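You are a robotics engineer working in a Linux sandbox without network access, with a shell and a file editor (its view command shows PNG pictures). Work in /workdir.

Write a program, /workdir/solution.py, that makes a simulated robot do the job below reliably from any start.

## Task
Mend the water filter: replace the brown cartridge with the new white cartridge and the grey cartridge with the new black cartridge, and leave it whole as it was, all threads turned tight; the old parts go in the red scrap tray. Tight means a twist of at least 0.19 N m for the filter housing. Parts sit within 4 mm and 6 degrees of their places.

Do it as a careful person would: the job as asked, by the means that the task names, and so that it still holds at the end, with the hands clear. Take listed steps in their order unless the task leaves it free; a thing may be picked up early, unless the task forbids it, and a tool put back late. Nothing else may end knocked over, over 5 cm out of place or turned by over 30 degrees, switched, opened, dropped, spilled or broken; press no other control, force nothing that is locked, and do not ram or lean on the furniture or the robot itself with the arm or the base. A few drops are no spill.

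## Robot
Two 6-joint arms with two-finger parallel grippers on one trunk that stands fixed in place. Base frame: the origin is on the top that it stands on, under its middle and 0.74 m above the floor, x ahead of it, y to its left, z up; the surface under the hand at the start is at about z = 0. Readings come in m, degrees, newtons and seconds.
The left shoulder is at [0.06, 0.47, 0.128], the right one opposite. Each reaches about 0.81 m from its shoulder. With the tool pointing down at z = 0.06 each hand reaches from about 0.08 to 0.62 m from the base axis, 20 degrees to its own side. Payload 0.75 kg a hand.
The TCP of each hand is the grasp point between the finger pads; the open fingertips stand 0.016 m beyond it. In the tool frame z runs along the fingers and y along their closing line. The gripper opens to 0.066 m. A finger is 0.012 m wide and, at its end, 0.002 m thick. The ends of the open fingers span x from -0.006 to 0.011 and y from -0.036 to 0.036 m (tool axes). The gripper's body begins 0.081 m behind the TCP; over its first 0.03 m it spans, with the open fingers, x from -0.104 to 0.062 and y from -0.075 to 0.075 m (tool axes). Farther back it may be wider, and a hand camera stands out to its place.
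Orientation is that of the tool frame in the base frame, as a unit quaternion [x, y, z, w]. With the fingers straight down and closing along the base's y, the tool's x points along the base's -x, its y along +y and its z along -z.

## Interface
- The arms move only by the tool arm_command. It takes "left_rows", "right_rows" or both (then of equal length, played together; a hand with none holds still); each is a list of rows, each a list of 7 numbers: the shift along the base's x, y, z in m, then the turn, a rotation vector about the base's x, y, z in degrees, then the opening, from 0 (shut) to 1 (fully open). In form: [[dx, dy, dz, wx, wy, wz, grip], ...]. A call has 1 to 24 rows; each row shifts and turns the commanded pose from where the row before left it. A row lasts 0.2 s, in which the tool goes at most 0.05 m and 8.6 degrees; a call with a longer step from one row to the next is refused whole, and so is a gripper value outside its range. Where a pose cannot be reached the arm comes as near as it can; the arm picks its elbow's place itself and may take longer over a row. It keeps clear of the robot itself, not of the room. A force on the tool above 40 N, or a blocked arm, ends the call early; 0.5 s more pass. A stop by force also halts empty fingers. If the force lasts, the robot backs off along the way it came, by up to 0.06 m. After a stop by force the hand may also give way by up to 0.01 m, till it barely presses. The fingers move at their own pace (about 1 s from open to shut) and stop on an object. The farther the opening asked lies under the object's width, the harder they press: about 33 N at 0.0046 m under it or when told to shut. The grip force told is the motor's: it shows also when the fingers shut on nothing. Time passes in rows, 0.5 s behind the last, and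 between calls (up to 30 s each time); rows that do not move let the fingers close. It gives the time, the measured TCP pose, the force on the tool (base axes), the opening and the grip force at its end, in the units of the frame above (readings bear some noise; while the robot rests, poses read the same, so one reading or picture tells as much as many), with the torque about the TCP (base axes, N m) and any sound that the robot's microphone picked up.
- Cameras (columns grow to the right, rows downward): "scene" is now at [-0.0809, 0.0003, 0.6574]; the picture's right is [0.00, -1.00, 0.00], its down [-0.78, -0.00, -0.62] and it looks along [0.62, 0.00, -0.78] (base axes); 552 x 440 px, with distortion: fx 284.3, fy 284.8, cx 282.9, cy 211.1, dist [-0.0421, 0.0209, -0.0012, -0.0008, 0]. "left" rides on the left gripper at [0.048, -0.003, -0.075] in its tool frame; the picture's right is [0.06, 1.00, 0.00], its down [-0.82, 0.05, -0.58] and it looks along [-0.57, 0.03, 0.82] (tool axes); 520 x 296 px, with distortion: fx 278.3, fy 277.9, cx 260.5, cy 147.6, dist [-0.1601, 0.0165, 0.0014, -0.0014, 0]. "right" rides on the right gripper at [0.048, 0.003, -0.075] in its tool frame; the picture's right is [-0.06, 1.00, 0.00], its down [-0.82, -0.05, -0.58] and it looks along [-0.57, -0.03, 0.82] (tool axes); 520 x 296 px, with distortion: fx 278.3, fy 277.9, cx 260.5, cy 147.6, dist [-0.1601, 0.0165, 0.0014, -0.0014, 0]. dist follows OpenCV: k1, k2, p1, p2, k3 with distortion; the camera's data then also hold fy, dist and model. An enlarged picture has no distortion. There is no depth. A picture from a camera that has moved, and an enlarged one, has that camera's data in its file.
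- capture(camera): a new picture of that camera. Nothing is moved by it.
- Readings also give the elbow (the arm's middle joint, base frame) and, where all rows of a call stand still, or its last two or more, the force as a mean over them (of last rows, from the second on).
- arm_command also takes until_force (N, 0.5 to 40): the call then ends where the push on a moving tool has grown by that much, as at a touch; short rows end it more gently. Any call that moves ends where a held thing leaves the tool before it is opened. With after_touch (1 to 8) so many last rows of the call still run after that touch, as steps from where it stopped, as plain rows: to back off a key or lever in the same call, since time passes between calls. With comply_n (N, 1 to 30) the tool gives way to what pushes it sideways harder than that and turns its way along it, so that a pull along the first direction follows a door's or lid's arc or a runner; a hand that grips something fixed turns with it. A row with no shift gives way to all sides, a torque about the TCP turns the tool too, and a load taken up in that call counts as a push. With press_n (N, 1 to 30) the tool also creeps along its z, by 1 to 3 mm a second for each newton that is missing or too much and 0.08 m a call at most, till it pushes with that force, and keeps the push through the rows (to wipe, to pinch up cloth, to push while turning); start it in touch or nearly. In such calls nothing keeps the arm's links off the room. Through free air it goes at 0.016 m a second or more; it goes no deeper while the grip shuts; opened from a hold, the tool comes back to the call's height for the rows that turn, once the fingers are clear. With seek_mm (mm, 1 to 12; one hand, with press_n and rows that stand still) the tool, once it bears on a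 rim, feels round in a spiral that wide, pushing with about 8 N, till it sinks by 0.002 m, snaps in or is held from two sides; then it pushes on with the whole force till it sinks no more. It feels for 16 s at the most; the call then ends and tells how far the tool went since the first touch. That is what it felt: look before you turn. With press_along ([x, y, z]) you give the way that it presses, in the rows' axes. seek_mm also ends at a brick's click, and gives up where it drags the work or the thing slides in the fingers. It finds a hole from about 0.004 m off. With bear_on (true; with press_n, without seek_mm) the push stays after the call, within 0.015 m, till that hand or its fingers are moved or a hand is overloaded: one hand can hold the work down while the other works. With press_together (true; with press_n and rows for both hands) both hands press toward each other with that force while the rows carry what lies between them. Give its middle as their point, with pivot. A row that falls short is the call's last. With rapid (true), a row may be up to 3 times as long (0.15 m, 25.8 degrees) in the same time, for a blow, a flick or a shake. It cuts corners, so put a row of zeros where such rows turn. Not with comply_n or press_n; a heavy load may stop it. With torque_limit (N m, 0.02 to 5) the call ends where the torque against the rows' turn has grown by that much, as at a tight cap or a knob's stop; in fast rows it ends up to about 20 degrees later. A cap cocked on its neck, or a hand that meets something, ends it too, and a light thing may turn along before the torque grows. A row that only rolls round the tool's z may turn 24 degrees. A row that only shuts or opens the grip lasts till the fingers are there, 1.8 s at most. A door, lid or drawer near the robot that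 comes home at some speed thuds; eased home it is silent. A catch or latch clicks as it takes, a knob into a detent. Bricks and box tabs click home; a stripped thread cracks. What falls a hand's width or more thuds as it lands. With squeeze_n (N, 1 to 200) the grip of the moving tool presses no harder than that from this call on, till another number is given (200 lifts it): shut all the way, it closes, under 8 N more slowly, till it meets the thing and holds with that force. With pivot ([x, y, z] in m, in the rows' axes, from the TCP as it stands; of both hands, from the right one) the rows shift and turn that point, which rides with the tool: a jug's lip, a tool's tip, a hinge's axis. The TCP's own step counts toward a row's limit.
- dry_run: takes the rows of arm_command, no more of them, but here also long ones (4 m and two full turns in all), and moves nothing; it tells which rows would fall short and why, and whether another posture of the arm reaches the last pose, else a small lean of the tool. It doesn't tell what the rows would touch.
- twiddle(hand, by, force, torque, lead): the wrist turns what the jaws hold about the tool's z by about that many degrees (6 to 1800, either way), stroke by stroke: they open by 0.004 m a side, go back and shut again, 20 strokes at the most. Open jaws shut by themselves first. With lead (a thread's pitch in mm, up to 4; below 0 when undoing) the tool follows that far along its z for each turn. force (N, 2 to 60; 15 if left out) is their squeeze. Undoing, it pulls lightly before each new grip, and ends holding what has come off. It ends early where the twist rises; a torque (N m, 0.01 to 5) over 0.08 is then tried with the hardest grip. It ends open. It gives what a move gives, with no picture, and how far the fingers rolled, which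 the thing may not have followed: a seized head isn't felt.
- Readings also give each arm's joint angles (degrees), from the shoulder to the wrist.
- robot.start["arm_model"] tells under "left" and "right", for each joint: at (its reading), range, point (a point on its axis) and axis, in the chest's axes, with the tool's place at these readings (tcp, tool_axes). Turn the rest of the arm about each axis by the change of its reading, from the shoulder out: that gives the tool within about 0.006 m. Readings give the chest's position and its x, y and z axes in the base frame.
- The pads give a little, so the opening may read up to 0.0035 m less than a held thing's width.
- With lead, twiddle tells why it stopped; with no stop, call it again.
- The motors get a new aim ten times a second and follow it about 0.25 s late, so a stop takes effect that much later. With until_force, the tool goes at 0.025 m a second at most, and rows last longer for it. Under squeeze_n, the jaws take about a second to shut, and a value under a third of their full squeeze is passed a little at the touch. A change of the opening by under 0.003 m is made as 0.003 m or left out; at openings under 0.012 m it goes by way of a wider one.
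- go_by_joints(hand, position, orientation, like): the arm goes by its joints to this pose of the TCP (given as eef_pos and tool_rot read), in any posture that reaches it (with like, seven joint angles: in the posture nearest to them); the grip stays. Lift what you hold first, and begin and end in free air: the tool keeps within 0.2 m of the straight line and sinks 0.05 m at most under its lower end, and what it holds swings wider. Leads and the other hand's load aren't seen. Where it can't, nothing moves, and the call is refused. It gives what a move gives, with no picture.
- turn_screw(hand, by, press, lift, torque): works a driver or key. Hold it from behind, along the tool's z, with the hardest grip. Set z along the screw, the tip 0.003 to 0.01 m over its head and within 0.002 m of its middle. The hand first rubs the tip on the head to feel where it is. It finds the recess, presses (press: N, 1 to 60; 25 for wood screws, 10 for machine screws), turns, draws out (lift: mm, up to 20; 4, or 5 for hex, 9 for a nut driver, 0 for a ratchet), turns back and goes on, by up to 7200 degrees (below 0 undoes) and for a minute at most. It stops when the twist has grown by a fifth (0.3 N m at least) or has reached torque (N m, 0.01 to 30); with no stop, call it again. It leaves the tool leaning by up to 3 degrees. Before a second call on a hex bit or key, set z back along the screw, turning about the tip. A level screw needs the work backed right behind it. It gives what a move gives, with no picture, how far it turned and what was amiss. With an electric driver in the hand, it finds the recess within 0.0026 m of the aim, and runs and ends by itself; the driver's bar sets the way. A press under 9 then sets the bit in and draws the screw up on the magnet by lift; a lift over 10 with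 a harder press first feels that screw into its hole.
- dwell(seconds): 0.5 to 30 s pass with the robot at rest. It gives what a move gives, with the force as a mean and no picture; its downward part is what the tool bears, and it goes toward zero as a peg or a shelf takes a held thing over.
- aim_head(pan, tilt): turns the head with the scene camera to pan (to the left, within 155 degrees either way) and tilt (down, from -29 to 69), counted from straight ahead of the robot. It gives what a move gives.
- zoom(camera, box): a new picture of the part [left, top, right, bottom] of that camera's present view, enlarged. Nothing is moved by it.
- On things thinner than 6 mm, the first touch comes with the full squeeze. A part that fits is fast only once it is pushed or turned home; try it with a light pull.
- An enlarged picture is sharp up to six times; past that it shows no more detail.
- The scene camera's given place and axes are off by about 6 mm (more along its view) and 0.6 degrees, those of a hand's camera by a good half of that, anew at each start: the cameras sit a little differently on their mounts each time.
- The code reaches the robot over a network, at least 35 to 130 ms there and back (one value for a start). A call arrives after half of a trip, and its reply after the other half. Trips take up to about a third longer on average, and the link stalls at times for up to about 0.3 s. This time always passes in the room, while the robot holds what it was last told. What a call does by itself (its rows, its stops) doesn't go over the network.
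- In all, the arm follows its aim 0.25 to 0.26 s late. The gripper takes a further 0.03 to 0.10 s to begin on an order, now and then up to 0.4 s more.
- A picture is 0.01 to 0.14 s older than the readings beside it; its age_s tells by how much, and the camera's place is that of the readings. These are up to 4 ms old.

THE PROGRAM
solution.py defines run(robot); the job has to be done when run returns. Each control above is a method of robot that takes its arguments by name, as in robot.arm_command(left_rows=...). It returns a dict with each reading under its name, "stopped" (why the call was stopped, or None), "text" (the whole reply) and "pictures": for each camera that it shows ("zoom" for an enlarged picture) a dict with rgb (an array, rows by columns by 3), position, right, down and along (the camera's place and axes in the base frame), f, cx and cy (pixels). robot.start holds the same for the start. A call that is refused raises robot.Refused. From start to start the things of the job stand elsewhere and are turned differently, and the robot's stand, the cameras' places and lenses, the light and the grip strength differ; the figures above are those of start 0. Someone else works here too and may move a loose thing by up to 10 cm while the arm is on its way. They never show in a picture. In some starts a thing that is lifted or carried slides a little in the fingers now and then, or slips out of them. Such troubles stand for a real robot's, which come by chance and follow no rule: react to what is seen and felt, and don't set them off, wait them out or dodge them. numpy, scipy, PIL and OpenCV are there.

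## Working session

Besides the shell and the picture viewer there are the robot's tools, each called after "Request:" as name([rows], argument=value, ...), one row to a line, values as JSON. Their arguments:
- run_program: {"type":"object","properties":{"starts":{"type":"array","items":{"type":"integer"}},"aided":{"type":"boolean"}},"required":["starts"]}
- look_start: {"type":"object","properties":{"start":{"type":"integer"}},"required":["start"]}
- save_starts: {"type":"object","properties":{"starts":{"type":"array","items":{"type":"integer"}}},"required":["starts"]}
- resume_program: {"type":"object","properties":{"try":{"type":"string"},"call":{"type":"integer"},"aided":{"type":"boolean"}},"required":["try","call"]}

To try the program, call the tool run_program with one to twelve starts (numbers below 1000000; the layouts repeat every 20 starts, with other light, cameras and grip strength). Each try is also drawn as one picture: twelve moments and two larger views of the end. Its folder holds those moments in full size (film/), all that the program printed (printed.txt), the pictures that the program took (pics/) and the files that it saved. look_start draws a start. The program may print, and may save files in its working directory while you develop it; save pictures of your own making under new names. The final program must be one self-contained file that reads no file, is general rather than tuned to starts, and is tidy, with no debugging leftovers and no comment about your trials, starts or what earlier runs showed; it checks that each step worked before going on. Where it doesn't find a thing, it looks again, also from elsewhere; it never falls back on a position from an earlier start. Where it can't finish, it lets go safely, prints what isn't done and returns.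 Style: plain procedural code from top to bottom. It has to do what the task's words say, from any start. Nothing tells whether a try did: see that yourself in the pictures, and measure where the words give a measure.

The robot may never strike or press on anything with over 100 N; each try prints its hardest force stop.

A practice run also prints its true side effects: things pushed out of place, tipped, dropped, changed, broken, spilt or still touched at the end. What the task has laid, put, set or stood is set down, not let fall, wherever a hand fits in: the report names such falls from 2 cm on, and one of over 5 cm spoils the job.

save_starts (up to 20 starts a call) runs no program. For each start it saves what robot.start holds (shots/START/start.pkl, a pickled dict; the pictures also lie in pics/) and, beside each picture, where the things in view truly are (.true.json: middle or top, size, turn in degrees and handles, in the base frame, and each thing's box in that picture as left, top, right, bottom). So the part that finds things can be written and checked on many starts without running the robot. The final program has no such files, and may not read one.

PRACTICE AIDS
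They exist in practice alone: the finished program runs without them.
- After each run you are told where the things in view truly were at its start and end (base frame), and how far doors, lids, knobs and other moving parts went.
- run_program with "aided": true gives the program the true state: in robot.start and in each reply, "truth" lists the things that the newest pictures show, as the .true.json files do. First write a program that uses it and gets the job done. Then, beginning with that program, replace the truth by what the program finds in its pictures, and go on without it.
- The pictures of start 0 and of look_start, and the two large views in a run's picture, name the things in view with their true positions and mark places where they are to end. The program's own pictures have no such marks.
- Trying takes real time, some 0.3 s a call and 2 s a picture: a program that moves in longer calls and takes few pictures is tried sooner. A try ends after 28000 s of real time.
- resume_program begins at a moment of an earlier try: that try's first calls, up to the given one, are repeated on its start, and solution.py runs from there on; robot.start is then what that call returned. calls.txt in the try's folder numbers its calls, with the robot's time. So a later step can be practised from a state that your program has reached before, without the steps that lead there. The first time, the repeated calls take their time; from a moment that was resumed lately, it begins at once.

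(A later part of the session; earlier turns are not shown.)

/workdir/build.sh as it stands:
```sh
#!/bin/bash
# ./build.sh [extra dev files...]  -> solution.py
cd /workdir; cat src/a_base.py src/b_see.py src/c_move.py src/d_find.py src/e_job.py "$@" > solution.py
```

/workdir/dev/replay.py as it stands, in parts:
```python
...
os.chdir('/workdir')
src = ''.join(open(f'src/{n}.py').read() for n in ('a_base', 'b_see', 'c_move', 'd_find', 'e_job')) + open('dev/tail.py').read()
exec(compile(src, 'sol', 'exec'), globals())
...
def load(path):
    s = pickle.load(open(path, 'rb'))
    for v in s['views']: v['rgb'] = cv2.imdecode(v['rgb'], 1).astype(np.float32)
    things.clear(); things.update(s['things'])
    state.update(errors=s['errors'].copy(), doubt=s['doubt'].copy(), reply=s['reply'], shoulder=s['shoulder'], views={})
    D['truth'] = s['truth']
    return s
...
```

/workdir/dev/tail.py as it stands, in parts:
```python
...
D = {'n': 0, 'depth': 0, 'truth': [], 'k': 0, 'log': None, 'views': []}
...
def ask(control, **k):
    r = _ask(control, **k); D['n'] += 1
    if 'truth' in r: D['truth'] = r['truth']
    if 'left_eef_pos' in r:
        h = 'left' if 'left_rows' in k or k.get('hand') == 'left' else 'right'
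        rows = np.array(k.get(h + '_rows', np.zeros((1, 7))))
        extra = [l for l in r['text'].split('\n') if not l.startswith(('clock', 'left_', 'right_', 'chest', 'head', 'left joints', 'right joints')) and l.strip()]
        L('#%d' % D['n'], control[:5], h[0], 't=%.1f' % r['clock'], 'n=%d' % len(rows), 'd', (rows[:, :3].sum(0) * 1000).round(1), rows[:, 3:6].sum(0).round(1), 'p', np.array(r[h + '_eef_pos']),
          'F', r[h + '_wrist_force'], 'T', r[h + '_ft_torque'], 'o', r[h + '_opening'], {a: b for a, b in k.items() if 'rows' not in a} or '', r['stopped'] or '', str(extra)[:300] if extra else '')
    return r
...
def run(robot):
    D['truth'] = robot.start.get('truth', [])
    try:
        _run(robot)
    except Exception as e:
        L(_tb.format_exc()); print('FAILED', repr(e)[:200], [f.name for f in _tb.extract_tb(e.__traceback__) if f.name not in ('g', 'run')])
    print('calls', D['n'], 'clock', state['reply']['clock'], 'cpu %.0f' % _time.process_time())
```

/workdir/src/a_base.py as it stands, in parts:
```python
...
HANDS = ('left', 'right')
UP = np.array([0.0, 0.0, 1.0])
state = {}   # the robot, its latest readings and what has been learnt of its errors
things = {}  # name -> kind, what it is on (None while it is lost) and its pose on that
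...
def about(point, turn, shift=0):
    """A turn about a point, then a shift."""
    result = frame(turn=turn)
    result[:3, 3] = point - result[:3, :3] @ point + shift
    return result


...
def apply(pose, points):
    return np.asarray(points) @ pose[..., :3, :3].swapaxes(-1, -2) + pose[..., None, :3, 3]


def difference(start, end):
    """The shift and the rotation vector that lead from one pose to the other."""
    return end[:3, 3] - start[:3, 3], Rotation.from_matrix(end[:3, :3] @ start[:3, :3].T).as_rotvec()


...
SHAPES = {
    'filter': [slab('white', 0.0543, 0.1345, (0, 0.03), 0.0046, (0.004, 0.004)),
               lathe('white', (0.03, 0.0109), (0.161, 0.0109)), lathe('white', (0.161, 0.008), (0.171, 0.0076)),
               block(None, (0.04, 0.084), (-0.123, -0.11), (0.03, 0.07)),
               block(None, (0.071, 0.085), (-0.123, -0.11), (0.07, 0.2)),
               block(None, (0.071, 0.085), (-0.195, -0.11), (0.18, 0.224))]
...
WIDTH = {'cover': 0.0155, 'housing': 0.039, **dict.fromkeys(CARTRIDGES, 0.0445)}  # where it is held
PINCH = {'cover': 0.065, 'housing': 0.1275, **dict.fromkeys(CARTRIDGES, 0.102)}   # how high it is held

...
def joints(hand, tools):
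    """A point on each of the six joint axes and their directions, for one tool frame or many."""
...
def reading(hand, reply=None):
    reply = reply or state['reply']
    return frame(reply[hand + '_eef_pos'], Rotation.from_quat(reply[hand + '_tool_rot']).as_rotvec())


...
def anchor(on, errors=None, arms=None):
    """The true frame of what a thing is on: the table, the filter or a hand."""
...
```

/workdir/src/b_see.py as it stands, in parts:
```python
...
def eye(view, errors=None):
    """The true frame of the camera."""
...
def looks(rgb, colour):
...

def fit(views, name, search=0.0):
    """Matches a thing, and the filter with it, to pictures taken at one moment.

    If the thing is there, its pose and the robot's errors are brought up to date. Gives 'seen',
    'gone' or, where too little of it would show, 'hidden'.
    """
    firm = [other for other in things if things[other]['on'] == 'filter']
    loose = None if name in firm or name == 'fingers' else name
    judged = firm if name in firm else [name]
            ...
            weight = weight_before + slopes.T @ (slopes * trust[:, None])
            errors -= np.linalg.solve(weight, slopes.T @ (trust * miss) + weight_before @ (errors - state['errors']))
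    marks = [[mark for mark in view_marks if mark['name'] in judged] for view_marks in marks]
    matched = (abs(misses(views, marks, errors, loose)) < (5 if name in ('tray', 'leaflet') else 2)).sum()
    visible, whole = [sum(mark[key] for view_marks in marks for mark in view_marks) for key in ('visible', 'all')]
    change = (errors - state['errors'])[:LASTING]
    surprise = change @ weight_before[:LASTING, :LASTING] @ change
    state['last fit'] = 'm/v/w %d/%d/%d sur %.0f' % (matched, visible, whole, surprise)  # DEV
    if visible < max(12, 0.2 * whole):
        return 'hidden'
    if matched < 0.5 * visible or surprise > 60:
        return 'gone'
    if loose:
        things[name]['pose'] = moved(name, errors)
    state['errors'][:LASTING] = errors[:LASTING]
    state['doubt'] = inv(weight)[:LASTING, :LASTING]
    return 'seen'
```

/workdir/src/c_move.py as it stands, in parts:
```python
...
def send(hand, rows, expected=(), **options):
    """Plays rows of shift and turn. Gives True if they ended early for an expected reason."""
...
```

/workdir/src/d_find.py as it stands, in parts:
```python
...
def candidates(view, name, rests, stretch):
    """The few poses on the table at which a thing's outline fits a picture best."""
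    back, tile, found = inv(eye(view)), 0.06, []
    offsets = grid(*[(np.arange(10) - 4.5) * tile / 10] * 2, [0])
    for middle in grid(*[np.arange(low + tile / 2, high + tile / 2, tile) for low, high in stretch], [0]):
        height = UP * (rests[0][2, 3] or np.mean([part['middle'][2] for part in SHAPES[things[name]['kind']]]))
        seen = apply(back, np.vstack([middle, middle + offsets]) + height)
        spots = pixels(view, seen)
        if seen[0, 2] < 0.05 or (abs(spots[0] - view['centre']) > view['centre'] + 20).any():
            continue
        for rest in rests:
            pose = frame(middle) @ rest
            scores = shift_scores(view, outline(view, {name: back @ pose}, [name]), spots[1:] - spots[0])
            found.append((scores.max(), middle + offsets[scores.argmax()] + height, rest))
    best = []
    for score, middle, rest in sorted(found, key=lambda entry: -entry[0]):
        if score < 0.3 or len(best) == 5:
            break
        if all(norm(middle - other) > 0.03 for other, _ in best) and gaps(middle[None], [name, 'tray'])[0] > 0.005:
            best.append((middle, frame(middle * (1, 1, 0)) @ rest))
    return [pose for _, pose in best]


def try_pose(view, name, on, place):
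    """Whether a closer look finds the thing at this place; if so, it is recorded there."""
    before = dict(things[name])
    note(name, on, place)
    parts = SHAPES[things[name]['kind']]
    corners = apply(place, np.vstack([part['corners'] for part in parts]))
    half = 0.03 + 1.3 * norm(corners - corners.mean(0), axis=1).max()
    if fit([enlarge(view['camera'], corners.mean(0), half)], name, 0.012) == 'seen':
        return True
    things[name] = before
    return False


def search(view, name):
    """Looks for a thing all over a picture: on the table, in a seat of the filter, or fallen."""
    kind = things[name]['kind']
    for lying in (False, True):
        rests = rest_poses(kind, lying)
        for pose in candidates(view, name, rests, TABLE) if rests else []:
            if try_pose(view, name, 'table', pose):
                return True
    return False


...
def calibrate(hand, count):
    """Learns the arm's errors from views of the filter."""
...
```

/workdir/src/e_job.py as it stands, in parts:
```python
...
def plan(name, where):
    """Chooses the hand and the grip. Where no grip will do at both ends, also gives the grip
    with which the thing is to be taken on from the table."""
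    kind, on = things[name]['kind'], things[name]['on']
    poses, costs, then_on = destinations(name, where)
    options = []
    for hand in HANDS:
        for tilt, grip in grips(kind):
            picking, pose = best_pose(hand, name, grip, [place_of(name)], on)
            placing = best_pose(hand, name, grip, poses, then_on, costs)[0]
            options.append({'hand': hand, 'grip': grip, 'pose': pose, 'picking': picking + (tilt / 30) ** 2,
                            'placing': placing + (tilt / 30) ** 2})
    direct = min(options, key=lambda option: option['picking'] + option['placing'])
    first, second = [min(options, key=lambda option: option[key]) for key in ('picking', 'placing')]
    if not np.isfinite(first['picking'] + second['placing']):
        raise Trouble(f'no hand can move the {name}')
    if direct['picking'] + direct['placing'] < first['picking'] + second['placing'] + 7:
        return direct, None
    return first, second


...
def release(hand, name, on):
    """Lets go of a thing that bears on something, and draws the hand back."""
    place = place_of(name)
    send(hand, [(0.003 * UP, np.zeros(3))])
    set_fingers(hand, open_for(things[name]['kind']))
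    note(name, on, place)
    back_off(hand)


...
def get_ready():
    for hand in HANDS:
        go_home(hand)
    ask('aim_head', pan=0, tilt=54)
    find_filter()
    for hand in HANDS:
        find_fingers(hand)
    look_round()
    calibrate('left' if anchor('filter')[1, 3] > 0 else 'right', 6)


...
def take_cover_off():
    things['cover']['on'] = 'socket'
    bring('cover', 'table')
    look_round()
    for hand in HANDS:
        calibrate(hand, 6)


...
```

```bash
cd /workdir && python3 - <<'EOF'
def sub(p,*pairs):
    s=open(p).read()
    for a,b in pairs:
        assert a in s,(p,a)
        s=s.replace(a,b)
    open(p,'w').write(s)
open('dev/sub.py','w').write('''def sub(p,*pairs):
    p='/workdir/'+p; s=open(p).read()
    for a,b in pairs:
        assert s.count(a)==1,(p,s.count(a),a)
        s=s.replace(a,b)
    open(p,'w').write(s)
def cut(p,start,end,new):
    p='/workdir/'+p; s=open(p).read(); a=s.index(start); b=s.index(end,a) if end else len(s)
    open(p,'w').write(s[:a]+new+s[b:])
''')
sub('src/b_see.py',("def fit(views, name, search=0.0):","def fit(views, name, search=0.0, strict=False):"),
 ("if visible < max(12, 0.2 * whole):","if visible < max(50 if strict else 12, 0.2 * whole):"),
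 ("if matched < 0.5 * visible or","if matched < (0.65 if strict else 0.5) * visible or"))
sub('src/d_find.py',("name, 0.012) == 'seen':\n        return True","name, 0.012, strict=True) == 'seen':\n        return True"),
 ("""    back, tile, found = inv(eye(view)), 0.06, []
""","""    back, tile, found = inv(eye(view)), 0.06, []
    parts = SHAPES[things[name]['kind']]
    height = UP * (rests[0][2, 3] + np.mean([apply(rests[0], [part['middle']])[0, 2] for part in parts]) * 0)
    colour = [part['colour'] for part in parts if part['colour']][-1]
    to_colour = cv2.distanceTransform((~looks(view['rgb'], colour)).astype(np.uint8), cv2.DIST_L2, 3)
"""),
 ("""        height = UP * (rests[0][2, 3] or np.mean([part['middle'][2] for part in SHAPES[things[name]['kind']]]))
""",""),
 ("""        if seen[0, 2] < 0.05 or (abs(spots[0] - view['centre']) > view['centre'] + 20).any():
            continue
""","""        column, row = np.clip(spots[0], 0, np.array(to_colour.shape[::-1]) - 1).astype(int)
        away = to_colour[row, column] + norm(spots[0] - (column, row))
        if seen[0, 2] < 0.05 or away > 0.1 * view['f'][0] / seen[0, 2]:
            continue
"""),
 ("UP * (rests[0][2, 3] + np.mean([apply(rests[0], [part['middle']])[0, 2] for part in parts]) * 0)","UP * apply(rests[0], [part['middle'] for part in parts])[:, 2].mean()"),
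 ("def search(view, name):","def search(view, name, fallen=False):"),
 ("for lying in (False, True):","for lying in (False, True)[:1 + fallen]:"))
sub('src/a_base.py',("PINCH = {'cover': 0.065","PINCH = {'cover': 0.067"))
sub('src/e_job.py',("    calibrate('left' if anchor('filter')[1, 3] > 0 else 'right', 6)\n","    for hand in HANDS:\n        calibrate(hand, 5)\n"),
 ("        calibrate(hand, 6)","        calibrate(hand, 5)"),
 ("send(hand, [(0.003 * UP, np.zeros(3))])","send(hand, [(0.008 * UP, np.zeros(3))])"))
sub('dev/tail.py',("    if 'truth' in r: D['truth'] = r['truth']\n","    if 'truth' in r: D['truth'] = r['truth']\n    if 'left_eef_pos' in r: D.setdefault('calls', []).append((D['n'], control, k, {a: b for a, b in r.items() if a not in ('pictures', 'text', 'truth')}))\n"),
 ("    print('calls', D['n']","    _pk.dump(({a: b for a, b in robot.start.items() if a != 'pictures'}, D.get('calls')), open('calls.pkl', 'wb'))\n    print('calls', D['n']"))
EOF
./build.sh dev/tail.py && python3 -c "import solution"
```

```text
(no output)
```

Request:
run_program(starts=[0,1,8,3], aided=true)

```text
start 0: the program ran to its end; ended at 606 s after 432 calls; force stops 0; side effects: wf cap1 is still touched; picture: runs/020_start0/film.png
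truly, at the start (base frame, m): white cartridge middle [0.144, 0.128, 0.06], turned 6.0 degrees; black cartridge middle [0.356, 0.31, 0.06], turned 30.0 degrees; filter housing middle [0.33, 0.16, 0.115], turned -90.0 degrees; filter housing middle [0.33, 0.02, 0.115], turned -90.0 degrees; white filter cover middle [0.33, 0.09, 0.176], turned -90.0 degrees; brown cartridge middle [0.33, 0.16, 0.096], turned -90.0 degrees; grey cartridge middle [0.33, 0.02, 0.096], turned -90.0 degrees; red scrap tray top [0.27, -0.22, 0.004], turned -90.0 degrees; leaflet middle [0.569, 0.396, 0.133], turned -100.0 degrees; red scrap tray middle [0.27, -0.22, 0.02], turned -90.0 degrees
truly, at the end (base frame, m): white cartridge middle [0.144, 0.128, 0.06], turned 6.0 degrees; black cartridge middle [0.356, 0.31, 0.06], turned 30.0 degrees; filter housing middle [0.159, 0.271, 0.067], turned 139.0 degrees; filter housing middle [0.33, 0.02, 0.123], turned 132.0 degrees; white filter cover middle [0.281, 0.513, 0.036], turned 90.0 degrees; brown cartridge middle [0.33, 0.161, 0.096], turned -49.0 degrees; grey cartridge middle [0.33, 0.02, 0.096], turned -90.0 degrees; red scrap tray top [0.27, -0.22, 0.004], turned -90.0 degrees; red scrap tray middle [0.27, -0.22, 0.02], turned -90.0 degrees; leaflet middle [0.569, 0.396, 0.133], turned -100.0 degrees
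FAILED Trouble('the right housing is not where it was') ['bring', 'pick', 'approach']
calls 432 clock 606.0 cpu 65

start 1: the program ran to its end; ended at 228 s after 170 calls; force stops 0; side effects: wf cap0 is still touched; picture: runs/020_start1/film.png
truly, at the start (base frame, m): white cartridge middle [0.392, 0.1, 0.06], turned 75.0 degrees; black cartridge middle [0.238, 0.075, 0.06], turned 151.0 degrees; filter housing middle [0.38, -0.04, 0.115], turned -90.0 degrees; filter housing middle [0.38, -0.18, 0.115], turned -90.0 degrees; white filter cover middle [0.38, -0.11, 0.176], turned -90.0 degrees; brown cartridge middle [0.38, -0.04, 0.096], turned -90.0 degrees; grey cartridge middle [0.38, -0.18, 0.096], turned -90.0 degrees; red scrap tray top [0.32, -0.42, 0.004], turned -90.0 degrees; red scrap tray middle [0.32, -0.42, 0.02], turned -90.0 degrees
truly, at the end (base frame, m): white cartridge middle [0.392, 0.1, 0.06], turned 75.0 degrees; black cartridge middle [0.238, 0.075, 0.06], turned 151.0 degrees; filter housing middle [0.38, -0.04, 0.116], turned -16.0 degrees; filter housing middle [0.38, -0.18, 0.115], turned -90.0 degrees; white filter cover middle [0.127, -0.178, 0.036], turned -150.0 degrees; brown cartridge middle [0.38, -0.04, 0.096], turned -90.0 degrees; grey cartridge middle [0.38, -0.18, 0.096], turned -90.0 degrees; red scrap tray top [0.32, -0.42, 0.004], turned -90.0 degrees; leaflet middle [0.654, 0.196, 0.133], turned -100.0 degrees; red scrap tray middle [0.32, -0.42, 0.02], turned -90.0 degrees
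FAILED Trouble('the right hand has no hold of the left housing') ['unscrew', 'stroke', 'grasp']
calls 170 clock 228.4 cpu 46

start 8: the program ran to its end; ended at 200 s after 140 calls; force stops 0; side effects: none; picture: runs/020_start8/film.png
truly, at the start (base frame, m): white cartridge middle [0.271, 0.007, 0.06], turned 177.0 degrees; black cartridge middle [0.339, 0.21, 0.06], turned 14.0 degrees; filter housing middle [0.38, 0.06, 0.115], turned -90.0 degrees; filter housing middle [0.38, -0.08, 0.115], turned -90.0 degrees; white filter cover middle [0.38, -0.01, 0.176], turned -90.0 degrees; brown cartridge middle [0.38, 0.06, 0.096], turned -90.0 degrees; grey cartridge middle [0.38, -0.08, 0.096], turned -90.0 degrees; red scrap tray top [0.32, -0.32, 0.004], turned -90.0 degrees; red scrap tray middle [0.32, -0.32, 0.02], turned -90.0 degrees
truly, at the end (base frame, m): white cartridge middle [0.271, 0.007, 0.06], turned 177.0 degrees; black cartridge middle [0.339, 0.21, 0.06], turned 14.0 degrees; filter housing middle [0.38, 0.06, 0.115], turned -90.0 degrees; filter housing middle [0.38, -0.08, 0.115], turned -90.0 degrees; white filter cover middle [0.104, -0.147, 0.036], turned -149.0 degrees; brown cartridge middle [0.38, 0.06, 0.096], turned -90.0 degrees; grey cartridge middle [0.38, -0.08, 0.096], turned -90.0 degrees; red scrap tray top [0.32, -0.32, 0.004], turned -90.0 degrees; red scrap tray middle [0.32, -0.32, 0.02], turned -90.0 degrees; leaflet middle [0.664, 0.295, 0.133], turned -94.0 degrees
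FAILED Trouble('the left housing is not where it was') ['unscrew', 'approach']
calls 140 clock 199.4 cpu 45

start 3: the program ran to its end; ended at 570 s after 390 calls; force stops 0; side effects: wf cap1 is still touched; picture: runs/020_start3/film.png
truly, at the start (base frame, m): white cartridge middle [0.266, 0.282, 0.06], turned 170.0 degrees; black cartridge middle [0.388, 0.268, 0.06], turned 130.0 degrees; filter housing middle [0.33, 0.11, 0.115], turned -90.0 degrees; filter housing middle [0.33, -0.03, 0.115], turned -90.0 degrees; white filter cover middle [0.33, 0.04, 0.176], turned -90.0 degrees; brown cartridge middle [0.33, 0.11, 0.096], turned -90.0 degrees; grey cartridge middle [0.33, -0.03, 0.096], turned -90.0 degrees; red scrap tray top [0.27, -0.27, 0.004], turned -90.0 degrees; red scrap tray middle [0.27, -0.27, 0.02], turned -90.0 degrees; leaflet middle [0.607, 0.309, 0.133], turned -77.0 degrees
truly, at the end (base frame, m): white cartridge middle [0.266, 0.282, 0.06], turned 170.0 degrees; black cartridge middle [0.388, 0.268, 0.06], turned 130.0 degrees; filter housing middle [0.13, 0.244, 0.067], turned -11.0 degrees; filter housing middle [0.33, -0.03, 0.12], turned -167.0 degrees; white filter cover middle [0.31, 0.549, 0.036], turned 90.0 degrees; brown cartridge middle [0.316, 0.124, 0.099], turned -64.0 degrees; grey cartridge middle [0.33, -0.03, 0.096], turned -90.0 degrees; red scrap tray top [0.27, -0.27, 0.004], turned -90.0 degrees; red scrap tray middle [0.27, -0.27, 0.02], turned -90.0 degrees; leaflet middle [0.607, 0.309, 0.133], turned -77.0 degrees
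FAILED Trouble('the right hand has no hold of the right housing') ['unscrew', 'stroke', 'grasp']
calls 390 clock 570.0 cpu 58
```

```bash
cd /workdir; cat > cl.sh <<'EOF'
#!/bin/bash
# ./cl.sh run fromcall tocall : full log between two calls
awk -v a=$2 -v b=$3 '{ if (match($0,/#[0-9]+ /)) n=substr($0,RSTART+1,RLENGTH-2)+0; if (n>=a && n<=b) print }' runs/$1/log.txt | grep -vE '^\s*< (travel|grasp|inspect|go_home|stroke)|^\s*> (travel|grasp|inspect)' | sed 's/  */ /g; s/arm_c //; s/ cpu [0-9.]*//' | cut -c1-${W:-180}
EOF
chmod +x cl.sh; ./cl.sh 020_start1 138 170 | grep -v '^ File\|\^\^' | head -60; echo; ./cl.sh 020_start8 133 140 | head -20
```

```text
 #138 r t=195.2 n=1 d [2.9 1.1 1.4] [ 1. 0.6 -0.4] p [ 0.3778 -0.0447 0.2156] F [-12.1, -17.0, -8.7] T [0.21, -0.2, 0.07] o 0.0592 
 #139 r t=195.9 n=1 d [ 0.9 -1.6 -0.1] [ 0.3 0.2 -0.2] p [ 0.3797 -0.0445 0.2119] F [6.0, 8.9, 7.7] T [-0.31, 0.12, -0.05] o 0.0592 
 #140 r t=196.7 n=1 d [-0.6 -1.7 2.8] [0. 0.1 0.1] p [ 0.3798 -0.0455 0.2099] F [7.8, 13.1, 6.8] T [-0.16, 0.04, -0.06] o 0.0592 
 #141 r t=197.5 n=1 d [-0.7 -1. 4.5] [ 0.2 -0.1 0.2] p [ 0.3796 -0.0462 0.21 ] F [1.8, 1.9, -2.4] T [0.25, -0.18, -0.02] o 0.0592 
 #142 r t=198.3 n=1 d [-0.5 -0.4 4.4] [ 0.4 -0.3 0.2] p [ 0.3792 -0.0467 0.2143] F [1.5, 2.7, -0.8] T [-0.07, 0.09, 0.0] o 0.0592 
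 FIT048 left housing socket ['right'] -> seen m/v/w 88/120/148 sur 0 c=[ 0.3841 -0.0391 0.1144] tilt=0.1 ERR=[ 4.1 0.9 -0.6] ttilt=0 tyaw=-90.0
 #144 r t=200.0 n=3 d [ 5.8 -0.8 -33.7] [ 0.5 -0.3 -0.3] p [ 0.3846 -0.0481 0.178 ] F [11.7, 18.0, 5.9] T [-0.23, 0.14, 0.02] o 0.0592 
 #145 r t=200.8 n=1 d [0.3 0.5 2.2] [ 0.2 -0.3 -0. ] p [ 0.3852 -0.0474 0.1775] F [12.1, 16.7, 4.7] T [-0.24, 0.26, -0.05] o 0.0592 
 #146 r t=201.5 n=1 d [-0.2 -0.1 2.5] [ 0. -0.1 -0.1] p [ 0.3851 -0.0476 0.1791] F [4.9, 7.0, -1.8] T [0.28, -0.08, 0.07] o 0.0592 
 FIT049 left housing socket ['right'] -> seen m/v/w 84/147/174 sur 0 c=[ 0.3832 -0.0392 0.115 ] tilt=0.1 ERR=[3.2 0.8 0. ] ttilt=0 tyaw=-90.0
 #148 r t=202.8 n=1 d [-1.3 -0.1 2.2] [-0.1 -0.3 -0.2] p [ 0.3845 -0.0492 0.1798] F [0.9, 1.1, -4.9] T [0.28, -0.11, 0.08] o 0.0592 
 #149 r t=203.6 n=1 d [-0.7 1.2 1.3] [ 0.3 -0.1 0.2] p [ 0.3843 -0.0484 0.1824] F [7.2, 10.0, 1.5] T [-0.27, 0.11, -0.04] o 0.0592 
 < approach c=[ 0.3832 -0.0392 0.115 ] tilt=0.1 ERR=[3.2 0.8 0. ] ttilt=0 tyaw=-90.0
 > thread_height left housing (call 149)
 FIT050 left housing socket ['sceneZ'] -> seen m/v/w 154/196/199 sur 1 c=[ 0.3832 -0.0391 0.1142] tilt=0.2 ERR=[ 3.2 0.9 -0.8] ttilt=0 tyaw=-90.0
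 < thread_height 0.04719457158025142 c=[ 0.3832 -0.0391 0.1142] tilt=0.2 ERR=[ 3.2 0.9 -0.8] ttilt=0 tyaw=-90.0
 > stroke right left housing (call 150)
 #151 r t=204.9 n=1 d [-0.5 0.9 -1.1] [-0. 0. 0.3] p [ 0.3835 -0.0477 0.183 ] F [3.4, 4.1, -0.8] T [-0.14, 0.19, 0.01] o 0.0592 
 #152 r t=205.6 n=1 d [ 0.3 0.2 -1.7] [-0. 0.1 0.2] p [ 0.383 -0.0472 0.1832] F [0.7, 1.9, -1.6] T [-0.25, 0.1, -0.08] o 0.0592 
 #153 r t=206.4 n=1 d [ 0.6 -0.2 -1.5] [0. 0. 0.1] p [ 0.3838 -0.0462 0.1825] F [11.3, 16.4, 6.1] T [-0.29, 0.13, -0.08] o 0.0592 
 #154 r t=207.2 n=1 d [-0. -1.1 -1. ] [-0.3 0.2 -0.2] p [ 0.3836 -0.0464 0.1798] F [4.6, 6.4, 0.1] T [0.05, -0.06, 0.02] o 0.0592 
 #155 r t=208.0 n=1 d [ 0.1 -0.9 1.2] [-0.1 0.1 -0.1] p [ 0.3834 -0.0468 0.18 ] F [4.2, 7.4, -0.9] T [0.27, -0.16, 0.0] o 0.0592 
 #156 r t=208.8 n=1 d [ 0.3 -0.6 1. ] [-0.1 0. -0.1] p [ 0.3827 -0.048 0.1801] F [-1.8, -0.7, -4.8] T [0.28, -0.14, 0.08] o 0.0592 
 #157 r t=209.5 n=1 d [0.8 0.4 1. ] [ 0.1 -0.1 -0. ] p [ 0.3837 -0.0482 0.1841] F [-4.9, -6.6, -7.0] T [0.28, -0.15, 0.02] o 0.0592 
 #158 r t=210.3 n=1 d [ 0. 0.6 -2.2] [0. 0. 0.1] p [ 0.3837 -0.0482 0.1846] F [-1.4, -2.6, -3.4] T [-0.07, 0.12, 0.03] o 0.0592 
 #159 r t=212.0 n=1 d [0. 0. 0.] [0. 0. 0.] p [ 0.3834 -0.0479 0.1848] F [5.8, 8.7, 0.2] T [-0.55, 0.14, -0.12] o 0.0391 
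 #160 r t=215.7 n=16 d [ 0.2 -0.5 -2. ] [ 3.7 4.5 120.7] p [ 0.3854 -0.0473 0.1875] F [-14.2, -13.4, -9.6] T [0.53, -1.03, -0.16] o 0.0394 
 #161 r t=217.8 n=1 d [0. 0. 0.] [0. 0. 0.] p [ 0.3854 -0.0476 0.1875] F [-5.5, -6.6, -4.0] T [0.25, -0.16, -0.03] o 0.0585 
 > stroke right left housing (call 161)
 #162 r t=221.6 n=16 d [-1.6 0.1 -5.2] [ -3.1 -7.5 -120.5] p [ 0.3827 -0.0514 0.1888] F [-8.5, -14.0, -5.4] T [0.17, -0.07, 0.07] o 0.0585 
 #163 r t=222.4 n=1 d [ 1.1 3.9 -6.5] [ 1.6 0.4 -0.5] p [ 0.3829 -0.0458 0.1828] F [4.4, 5.7, 5.3] T [-0.28, 0.08, -0.04] o 0.0585 
 #164 r t=223.1 n=1 d [ 0.7 -1.4 -0.4] [0.2 0. 0.2] p [ 0.383 -0.0456 0.1794] F [2.0, 6.0, 5.8] T [-0.15, -0.01, -0.07] o 0.0585 
 #165 r t=223.9 n=1 d [ 0.6 -1.5 2.3] [0.1 0. 0.1] p [ 0.383 -0.0456 0.1795] F [-3.3, -2.8, -1.2] T [0.16, -0.19, -0.06] o 0.0581 
 #166 r t=224.7 n=1 d [ 0.6 -1.5 2.3] [ 0.1 -0.2 -0. ] p [ 0.3855 -0.0488 0.1793] F [3.4, 7.5, 3.5] T [-0.21, 0.08, -0.07] o 0.0585 
 #167 r t=225.4 n=1 d [-1.5 1.1 2.5] [ 0.4 -0.3 0.3] p [ 0.3861 -0.0486 0.1765] F [11.0, 14.1, 5.1] T [-0.21, 0.17, -0.02] o 0.0585 
 #168 r t=226.2 n=1 d [-1.9 0.9 4.7] [ 0.3 -0.3 0.2] p [ 0.3851 -0.0477 0.1758] F [2.9, 4.3, -2.3] T [0.21, -0.17, 0.05] o 0.0585 
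 #169 r t=226.9 n=1 d [-1.1 0.1 5.3] [ 0.3 -0.3 -0.1] p [ 0.3835 -0.0475 0.1772] F [-0.5, -0.9, -5.9] T [0.32, -0.12, 0.09] o 0.0585 
 #170 r t=228.4 n=1 d [0. 0. 0.] [0. 0. 0.] p [ 0.3831 -0.0477 0.1775] F [-3.1, -4.6, -9.8] T [0.46, -0.2, 0.11] o 0.0554 
 ! grasp TROUBLE the right hand has no hold of the left housing
 ! stroke TROUBLE the right hand has no hold of the left housing
! unscrew TROUBLE the right hand has no hold of the left housing
Traceback (most recent call last):
<run_path>.Trouble: the right hand has no hold of the left housing


 #133 l t=194.1 n=1 d [-1. 1. 2.8] [-0.5 -0.2 0. ] p [0.3827 0.0596 0.2086] F [12.0, -13.5, 7.3] T [0.21, 0.12, -0.04] o 0.059 
 #134 l t=194.9 n=1 d [-0.8 0.9 6.5] [-0.9 -0.4 0.1] p [0.3815 0.0584 0.2067] F [12.5, -14.0, 5.0] T [0.24, 0.09, -0.04] o 0.059 
 #135 l t=195.8 n=1 d [0.2 1.9 8. ] [-0.5 -0.7 0.1] p [0.3816 0.0599 0.2119] F [1.0, -2.4, -4.1] T [-0.18, -0.05, 0.03] o 0.059 
 #136 l t=196.7 n=1 d [0.1 0.7 3.9] [-0.4 -0.2 -0. ] p [0.3811 0.0609 0.217 ] F [3.9, -4.7, -2.0] T [0.01, -0.07, 0.02] o 0.059 
 FIT048 left housing socket ['left'] -> seen m/v/w 74/122/125 sur 0 c=[0.3788 0.0559 0.1136] tilt=0.4 ERR=[-1.2 -4.1 -1.4] ttilt=0 tyaw=-90.0
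 #138 l t=198.6 n=4 d [ -0.3 -4.7 -36.4] [ 0.1 -0.3 -0.3] p [0.3833 0.058 0.1855] F [13.3, -15.8, 6.3] T [0.2, 0.22, -0.03] o 0.059 
 #139 l t=199.4 n=1 d [-2. -1.5 -3.9] [ 0.2 0.1 -0. ] p [0.3812 0.0565 0.1806] F [13.8, -16.8, 4.9] T [0.16, 0.24, -0.03] o 0.059 
 FIT049 left housing socket ['left'] -> gone m/v/w 64/131/147 sur 0 c=[0.3788 0.0559 0.1136] tilt=0.4 ERR=[-1.2 -4.1 -1.4] ttilt=0 tyaw=-90.0
 ! approach TROUBLE the left housing is not where it was
! unscrew TROUBLE the left housing is not where it was
Traceback (most recent call last):
 File "solution.py", line 1380, in run
 _run(robot)
 ~~~~^^^^^^^
 File "solution.py", line 1291, in run
 unscrew(side + ' housing')
 ~~~~~~~^^^^^^^^^^^^^^^^^^^
 File "solution.py", line 1363, in g
 r = f(*a, **k)
 File "solution.py", line 1182, in unscrew
```

```bash
cd /workdir && cat > dev/fric.py <<'EOF'
import sys; sys.path.insert(0,'/workdir/dev')
from replay import *
def jac(hand,T):
    P,A=joints(hand,T); P=np.array(P); A=np.array(A)
    return np.vstack([np.cross(A,T[:3,3]-P).T,A.T])
def table(run):
    start,calls=pickle.load(open(f'runs/{run}/calls.pkl','rb'))
    state['shoulder']={h:np.add(start['chest position'],start['arm_model'][h]['point'][1]) for h in HANDS}
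    cmd={h:reading(h,start) for h in HANDS}; prev=start; out=[]
    for n,c,k,r in calls:
        for h in HANDS:
            if h+'_rows' not in k: continue
            c0=cmd[h].copy()
            for row in k[h+'_rows']: cmd[h]=about(cmd[h][:3,3],np.radians(row[3:6]),np.array(row[:3]))@cmd[h]
            T=reading(h,r); J=jac(h,T); T0=reading(h,prev)
            dq=np.linalg.solve(J,np.r_[difference(T,cmd[h])])
            mv=np.linalg.solve(J,np.r_[difference(T0,T)]); cm=np.linalg.solve(J,np.r_[difference(c0,cmd[h])])
            tau=J.T@np.r_[r[h+'_wrist_force'],r[h+'_ft_torque']]
            out.append(dict(n=n,h=h,dq=dq,mv=mv,cm=cm,tau=tau,T=T,held=r[h+'_finger_force']>3,rows=len(k[h+'_rows']),stopped=r['stopped'],dt=r['clock']-prev['clock']))
        prev=r
    return out
if __name__=='__main__':
    t=table(sys.argv[1])
    for o in t:
        if int(sys.argv[2])<=o['n']<=int(sys.argv[3]): print(o['n'],o['h'][0],'cm',(o['cm']*1e3).round().astype(int),'mv',(o['mv']*1e3).round().astype(int),'lag',(o['dq']*1e3).round().astype(int),'tau',o['tau'].round(1))
EOF
python3 dev/fric.py 020_start1 130 170; python3 - <<'EOF'
import sys; sys.path.insert(0,'/workdir/dev')
from fric import *
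for run in ('020_start0','020_start1','020_start3','020_start8'):
    t=table(run)
    for h in HANDS:
        o=[x for x in t if x['h']==h and not x['held']]
        dq=np.array([x['dq'] for x in o]); tau=np.array([x['tau'] for x in o])
        print(run,h,len(o),'lag 5/95%',np.percentile(dq*1e3,5,0).round(1),np.percentile(dq*1e3,95,0).round(1),'corr',np.array([np.corrcoef(dq[:,j],tau[:,j])[0,1] for j in range(6)]).round(2),'tau95',np.percentile(abs(tau),90,0).round(2))
EOF
```

```text
132 r cm [-1671   154  -339  -147   344 -2598] mv [-1742   177  -391   -82   402 -2632] lag [ 19  -7  -7 -19  -9  13] tau [ 0.4  1.   1.4  0.3 -0.3  0. ]
135 r cm [0 0 0 0 0 0] mv [-1 -1 -1 -4  0 -1] lag [ 20  -6  -6 -15  -9  13] tau [-0.2  1.1  1.7 -0.2 -0.1 -0. ]
136 r cm [  407  2878 -4719  -342  1824    19] mv [  415  2875 -4706  -360  1822    14] lag [  0  27 -63  -9  32   2] tau [-0.7  2.5  4.5  0.1  3.8 -0. ]
138 r cm [-10  14 -32  19  10   2] mv [ -4  28 -58  12  26  -1] lag [ -6  18 -46  -2  21   4] tau [-0.2  2.5  4.5  0.2  4.  -0. ]
139 r cm [ -5 -10  18   6 -11   1] mv [ -5  -4  20   6 -20   5] lag [ -7  11 -45  -2  29   1] tau [ 0.2 -2.9 -3.2 -0.2 -1.9 -0. ]
140 r cm [-1 -7  3  1  4 -3] mv [-2 -1  9  1 -2  1] lag [ -7   4 -50  -2  34  -3] tau [ 0.8 -2.2 -3.6  0.  -2.9  0. ]
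141 r cm [ 0 -6 -4  0  6 -4] mv [-1  4 -7  1  9 -2] lag [ -6  -5 -48  -2  32  -6] tau [-0.2  1.2  0.1 -0.  -0.8  0.1]
142 r cm [ 1 -9  0  0 -1 -3] mv [  0   0 -15  -1  11 -10] lag [ -6 -12 -37  -2  21   1] tau [ 0.2  0.8  0.   0.1 -0.5 -0. ]
144 r cm [ -10  -23  155    2 -141   14] mv [ -11  -20  158    6 -140   12] lag [ -4 -27 -17  -5   9   5] tau [ 0.9 -1.8 -4.9  0.  -4.1 -0.1]
145 r cm [ 1 -2 -3 -3 -1  2] mv [  1  -3   7  -3 -11   2] lag [ -4 -27 -26  -5  18   5] tau [ 0.3 -1.1 -4.3 -0.1 -3.8  0. ]
146 r cm [ 0  0 -8 -1  7  0] mv [-1 -2 -2  1  2 -3] lag [ -3 -25 -33  -7  24   8] tau [ 0.3  1.1 -1.1  0.2 -2.  -0. ]
148 r cm [ 4 -4  1 -6  3  7] mv [ 2 -2  2 -7  6  8] lag [ -1 -27 -35  -6  21   6] tau [ 0.1  2.4  1.   0.2 -0.5 -0. ]
149 r cm [ 2 -2 -1  1 -2 -2] mv [ 1 -2 -6  2  1  0] lag [  1 -26 -31  -7  18   4] tau [ 0.2  0.2 -2.1 -0.1 -2.2 -0. ]
151 r cm [ 2  1  2  0 -3 -3] mv [ 3  0 -1 -2  1  0] lag [  0 -24 -28  -5  15   1] tau [-0.1  0.9 -0.3  0.  -0.8 -0. ]
152 r cm [-1  1  3  2 -4 -3] mv [ 1  2 -5  2  4 -2] lag [ -2 -25 -21  -4   8  -1] tau [ 0.2  1.2  0.5  0.1 -0.1  0. ]
153 r cm [-1  0  6  1 -5 -1] mv [  0  -2   6   0 -12  -3] lag [ -3 -23 -21  -4  13   1] tau [ 0.4 -1.9 -4.6 -0.2 -3.7  0. ]
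154 r cm [-1  1  1  0  4  1] mv [ 0  1  7 -1 -3  1] lag [ -5 -24 -25  -3  20   1] tau [ 0.1  0.3 -1.3 -0.  -1.7 -0. ]
155 r cm [-2  0 -4  1  6  0] mv [-1 -1  1  2  1 -1] lag [ -6 -23 -30  -3  25   2] tau [ 0.6  0.6 -1.4  0.2 -2.   0. ]
156 r cm [-1  1 -5  0  6  1] mv [ 0 -3  4 -1  3  2] lag [ -7 -20 -39  -3  28   1] tau [ 0.6  2.2  1.4  0.4  0.1 -0. ]
157 r cm [-1  3 -9  0  3 -1] mv [ -2   3 -18  -1  12  -2] lag [ -6 -18 -32  -2  20   1] tau [-0.   2.9  3.1  0.3  1.4  0. ]
158 r cm [ 0  1  6  1 -7  0] mv [ 0 -1  1  1 -1  0] lag [ -5 -16 -27  -3  14   2] tau [-0.2  1.8  1.6  0.1  0.7 -0. ]
159 r cm [0 0 0 0 0 0] mv [ 1  1 -2  0  1  1] lag [ -6 -16 -25  -3  13   1] tau [ 0.2  1.  -1.1 -0.1 -1.5  0. ]
160 r cm [   -7   750 -1381    82  1025 -1930] mv [  -32   773 -1431   153  1051 -1924] lag [ -4 -43  39  -6 -27  -5] tau [ 1.5  2.9  3.9 -0.3  2.7 -0. ]
161 r cm [0 0 0 0 0 0] mv [ 0 -2  4 -2 -2 -3] lag [ -5 -41  35  -3 -25  -1] tau [ 0.1  1.3  1.8 -0.1  1.4 -0. ]
162 r cm [  90  413 -693 -250  643 2072] mv [ 100  381 -655 -284  625 2069] lag [ -1  21 -55  -5  35   9] tau [-0.9  1.7  3.8 -0.   3.1 -0. ]
163 r cm [ -5  -5  30  22 -43  13] mv [ -1   5  11  19 -30  19] lag [ -5  11 -34  -1  22   4] tau [-0.1 -2.2 -2.4 -0.3 -1.2 -0. ]
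164 r cm [ -3  -8  14   3 -10  -4] mv [  0  -4  18   1 -16   0] lag [ -8   6 -36   0  27   0] tau [ 1.  -2.7 -2.6  0.1 -1.1  0. ]
165 r cm [-3 -5  0  1  3 -4] mv [-1  3 -5  3  5 -3] lag [-10  -1 -31  -2  25  -1] tau [0.4 0.2 0.8 0.2 0.6 0.1]
166 r cm [-2 -7  5 -1 -1 -2] mv [-7  2 -2  0  7 -2] lag [ -5 -10 -24  -3  17  -1] tau [ 0.9 -1.2 -2.1  0.2 -1.4  0. ]
167 r cm [ 4 -8  7 -1 -7  0] mv [ -1  -1  12   1 -12  -1] lag [  0 -17 -28  -5  22   1] tau [-0.1 -1.6 -4.1 -0.3 -3.3 -0. ]
168 r cm [ 5 -7 -3 -2  3  1] mv [ 2  0  2  0 -2 -3] lag [  2 -25 -33  -7  27   5] tau [ 0.2  1.2 -0.4  0.1 -1.3 -0. ]
169 r cm [ 3 -7 -5 -2  5  3] mv [ 3 -1 -2 -1  6  2] lag [  1 -30 -36  -7  26   6] tau [ 0.   2.8  1.6  0.2 -0.1 -0. ]
170 r cm [0 0 0 0 0 0] mv [ 1  0 -1 -1  3  0] lag [  0 -30 -36  -6  24   5] tau [-0.1  4.4  3.4  0.4  0.7 -0. ]
020_start0 left 223 lag 5/95% [-11.2 -55.4 -21.7  -1.1 -54.3 -10.8] [ 5.3 10.  53.4 19.8 10.1 17.4] corr [-0.23  0.15 -0.37 -0.2   0.3  -0.23] tau95 [0.88 2.78 5.2  0.27 3.83 0.05]
020_start0 right 19 lag 5/95% [-14.8 -27.8 -33.4 -10.5  -1.6 -14. ] [ 6.3 15.7  6.6  9.5 20.   8. ] corr [ 0.47  0.19 -0.59  0.27  0.24 -0.35] tau95 [0.92 2.18 4.71 0.44 3.58 0.04]
020_start1 left 12 lag 5/95% [ -1.8 -36.3 -42.8  -5.7  -9.3  -5.7] [ 5.  14.4 14.5  7.2 13.  14.1] corr [ 0.2   0.9  -0.67 -0.1   0.37 -0.64] tau95 [1.34 2.51 4.75 0.45 3.84 0.04]
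020_start1 right 60 lag 5/95% [ -8.5 -34.9 -48.5 -17.3 -26.6  -5.9] [17.1 17.9 17.5  5.9 31.8 13.5] corr [-0.16 -0.16  0.15  0.31 -0.3  -0.32] tau95 [0.89 2.46 4.22 0.26 3.18 0.06]
020_start3 left 128 lag 5/95% [-18.7 -42.1 -24.6  -6.6 -35.8 -24.1] [ 2.6 20.1 27.2 22.7 17.4  3.4] corr [-0.16 -0.16 -0.37  0.13  0.25 -0.39] tau95 [0.45 2.11 4.17 0.26 2.87 0.05]
020_start3 right 81 lag 5/95% [-13.7 -47.2 -16.6  -6.9 -14.  -12.6] [-3.9  9.3 19.7 12.9  8.9  1.5] corr [ 0.02  0.07 -0.55  0.06  0.31 -0.13] tau95 [0.59 3.34 5.57 0.28 4.03 0.05]
020_start8 left 22 lag 5/95% [-11.  -50.  -31.  -11.4  -3.9 -11.1] [10.5  8.9 13.  15.  17.5 11. ] corr [-0.28  0.58 -0.87  0.26  0.73 -0.49] tau95 [1.78 2.17 5.04 0.43 3.96 0.06]
020_start8 right 24 lag 5/95% [ -7.6 -20.6 -18.  -25.8 -39.5 -13. ] [30.2 24.5 32.1  1.1  2.6 28.5] corr [ 0.22  0.12 -0.26  0.3  -0.07 -0.27] tau95 [1.07 2.09 4.3  0.6  3.08 0.05]
```

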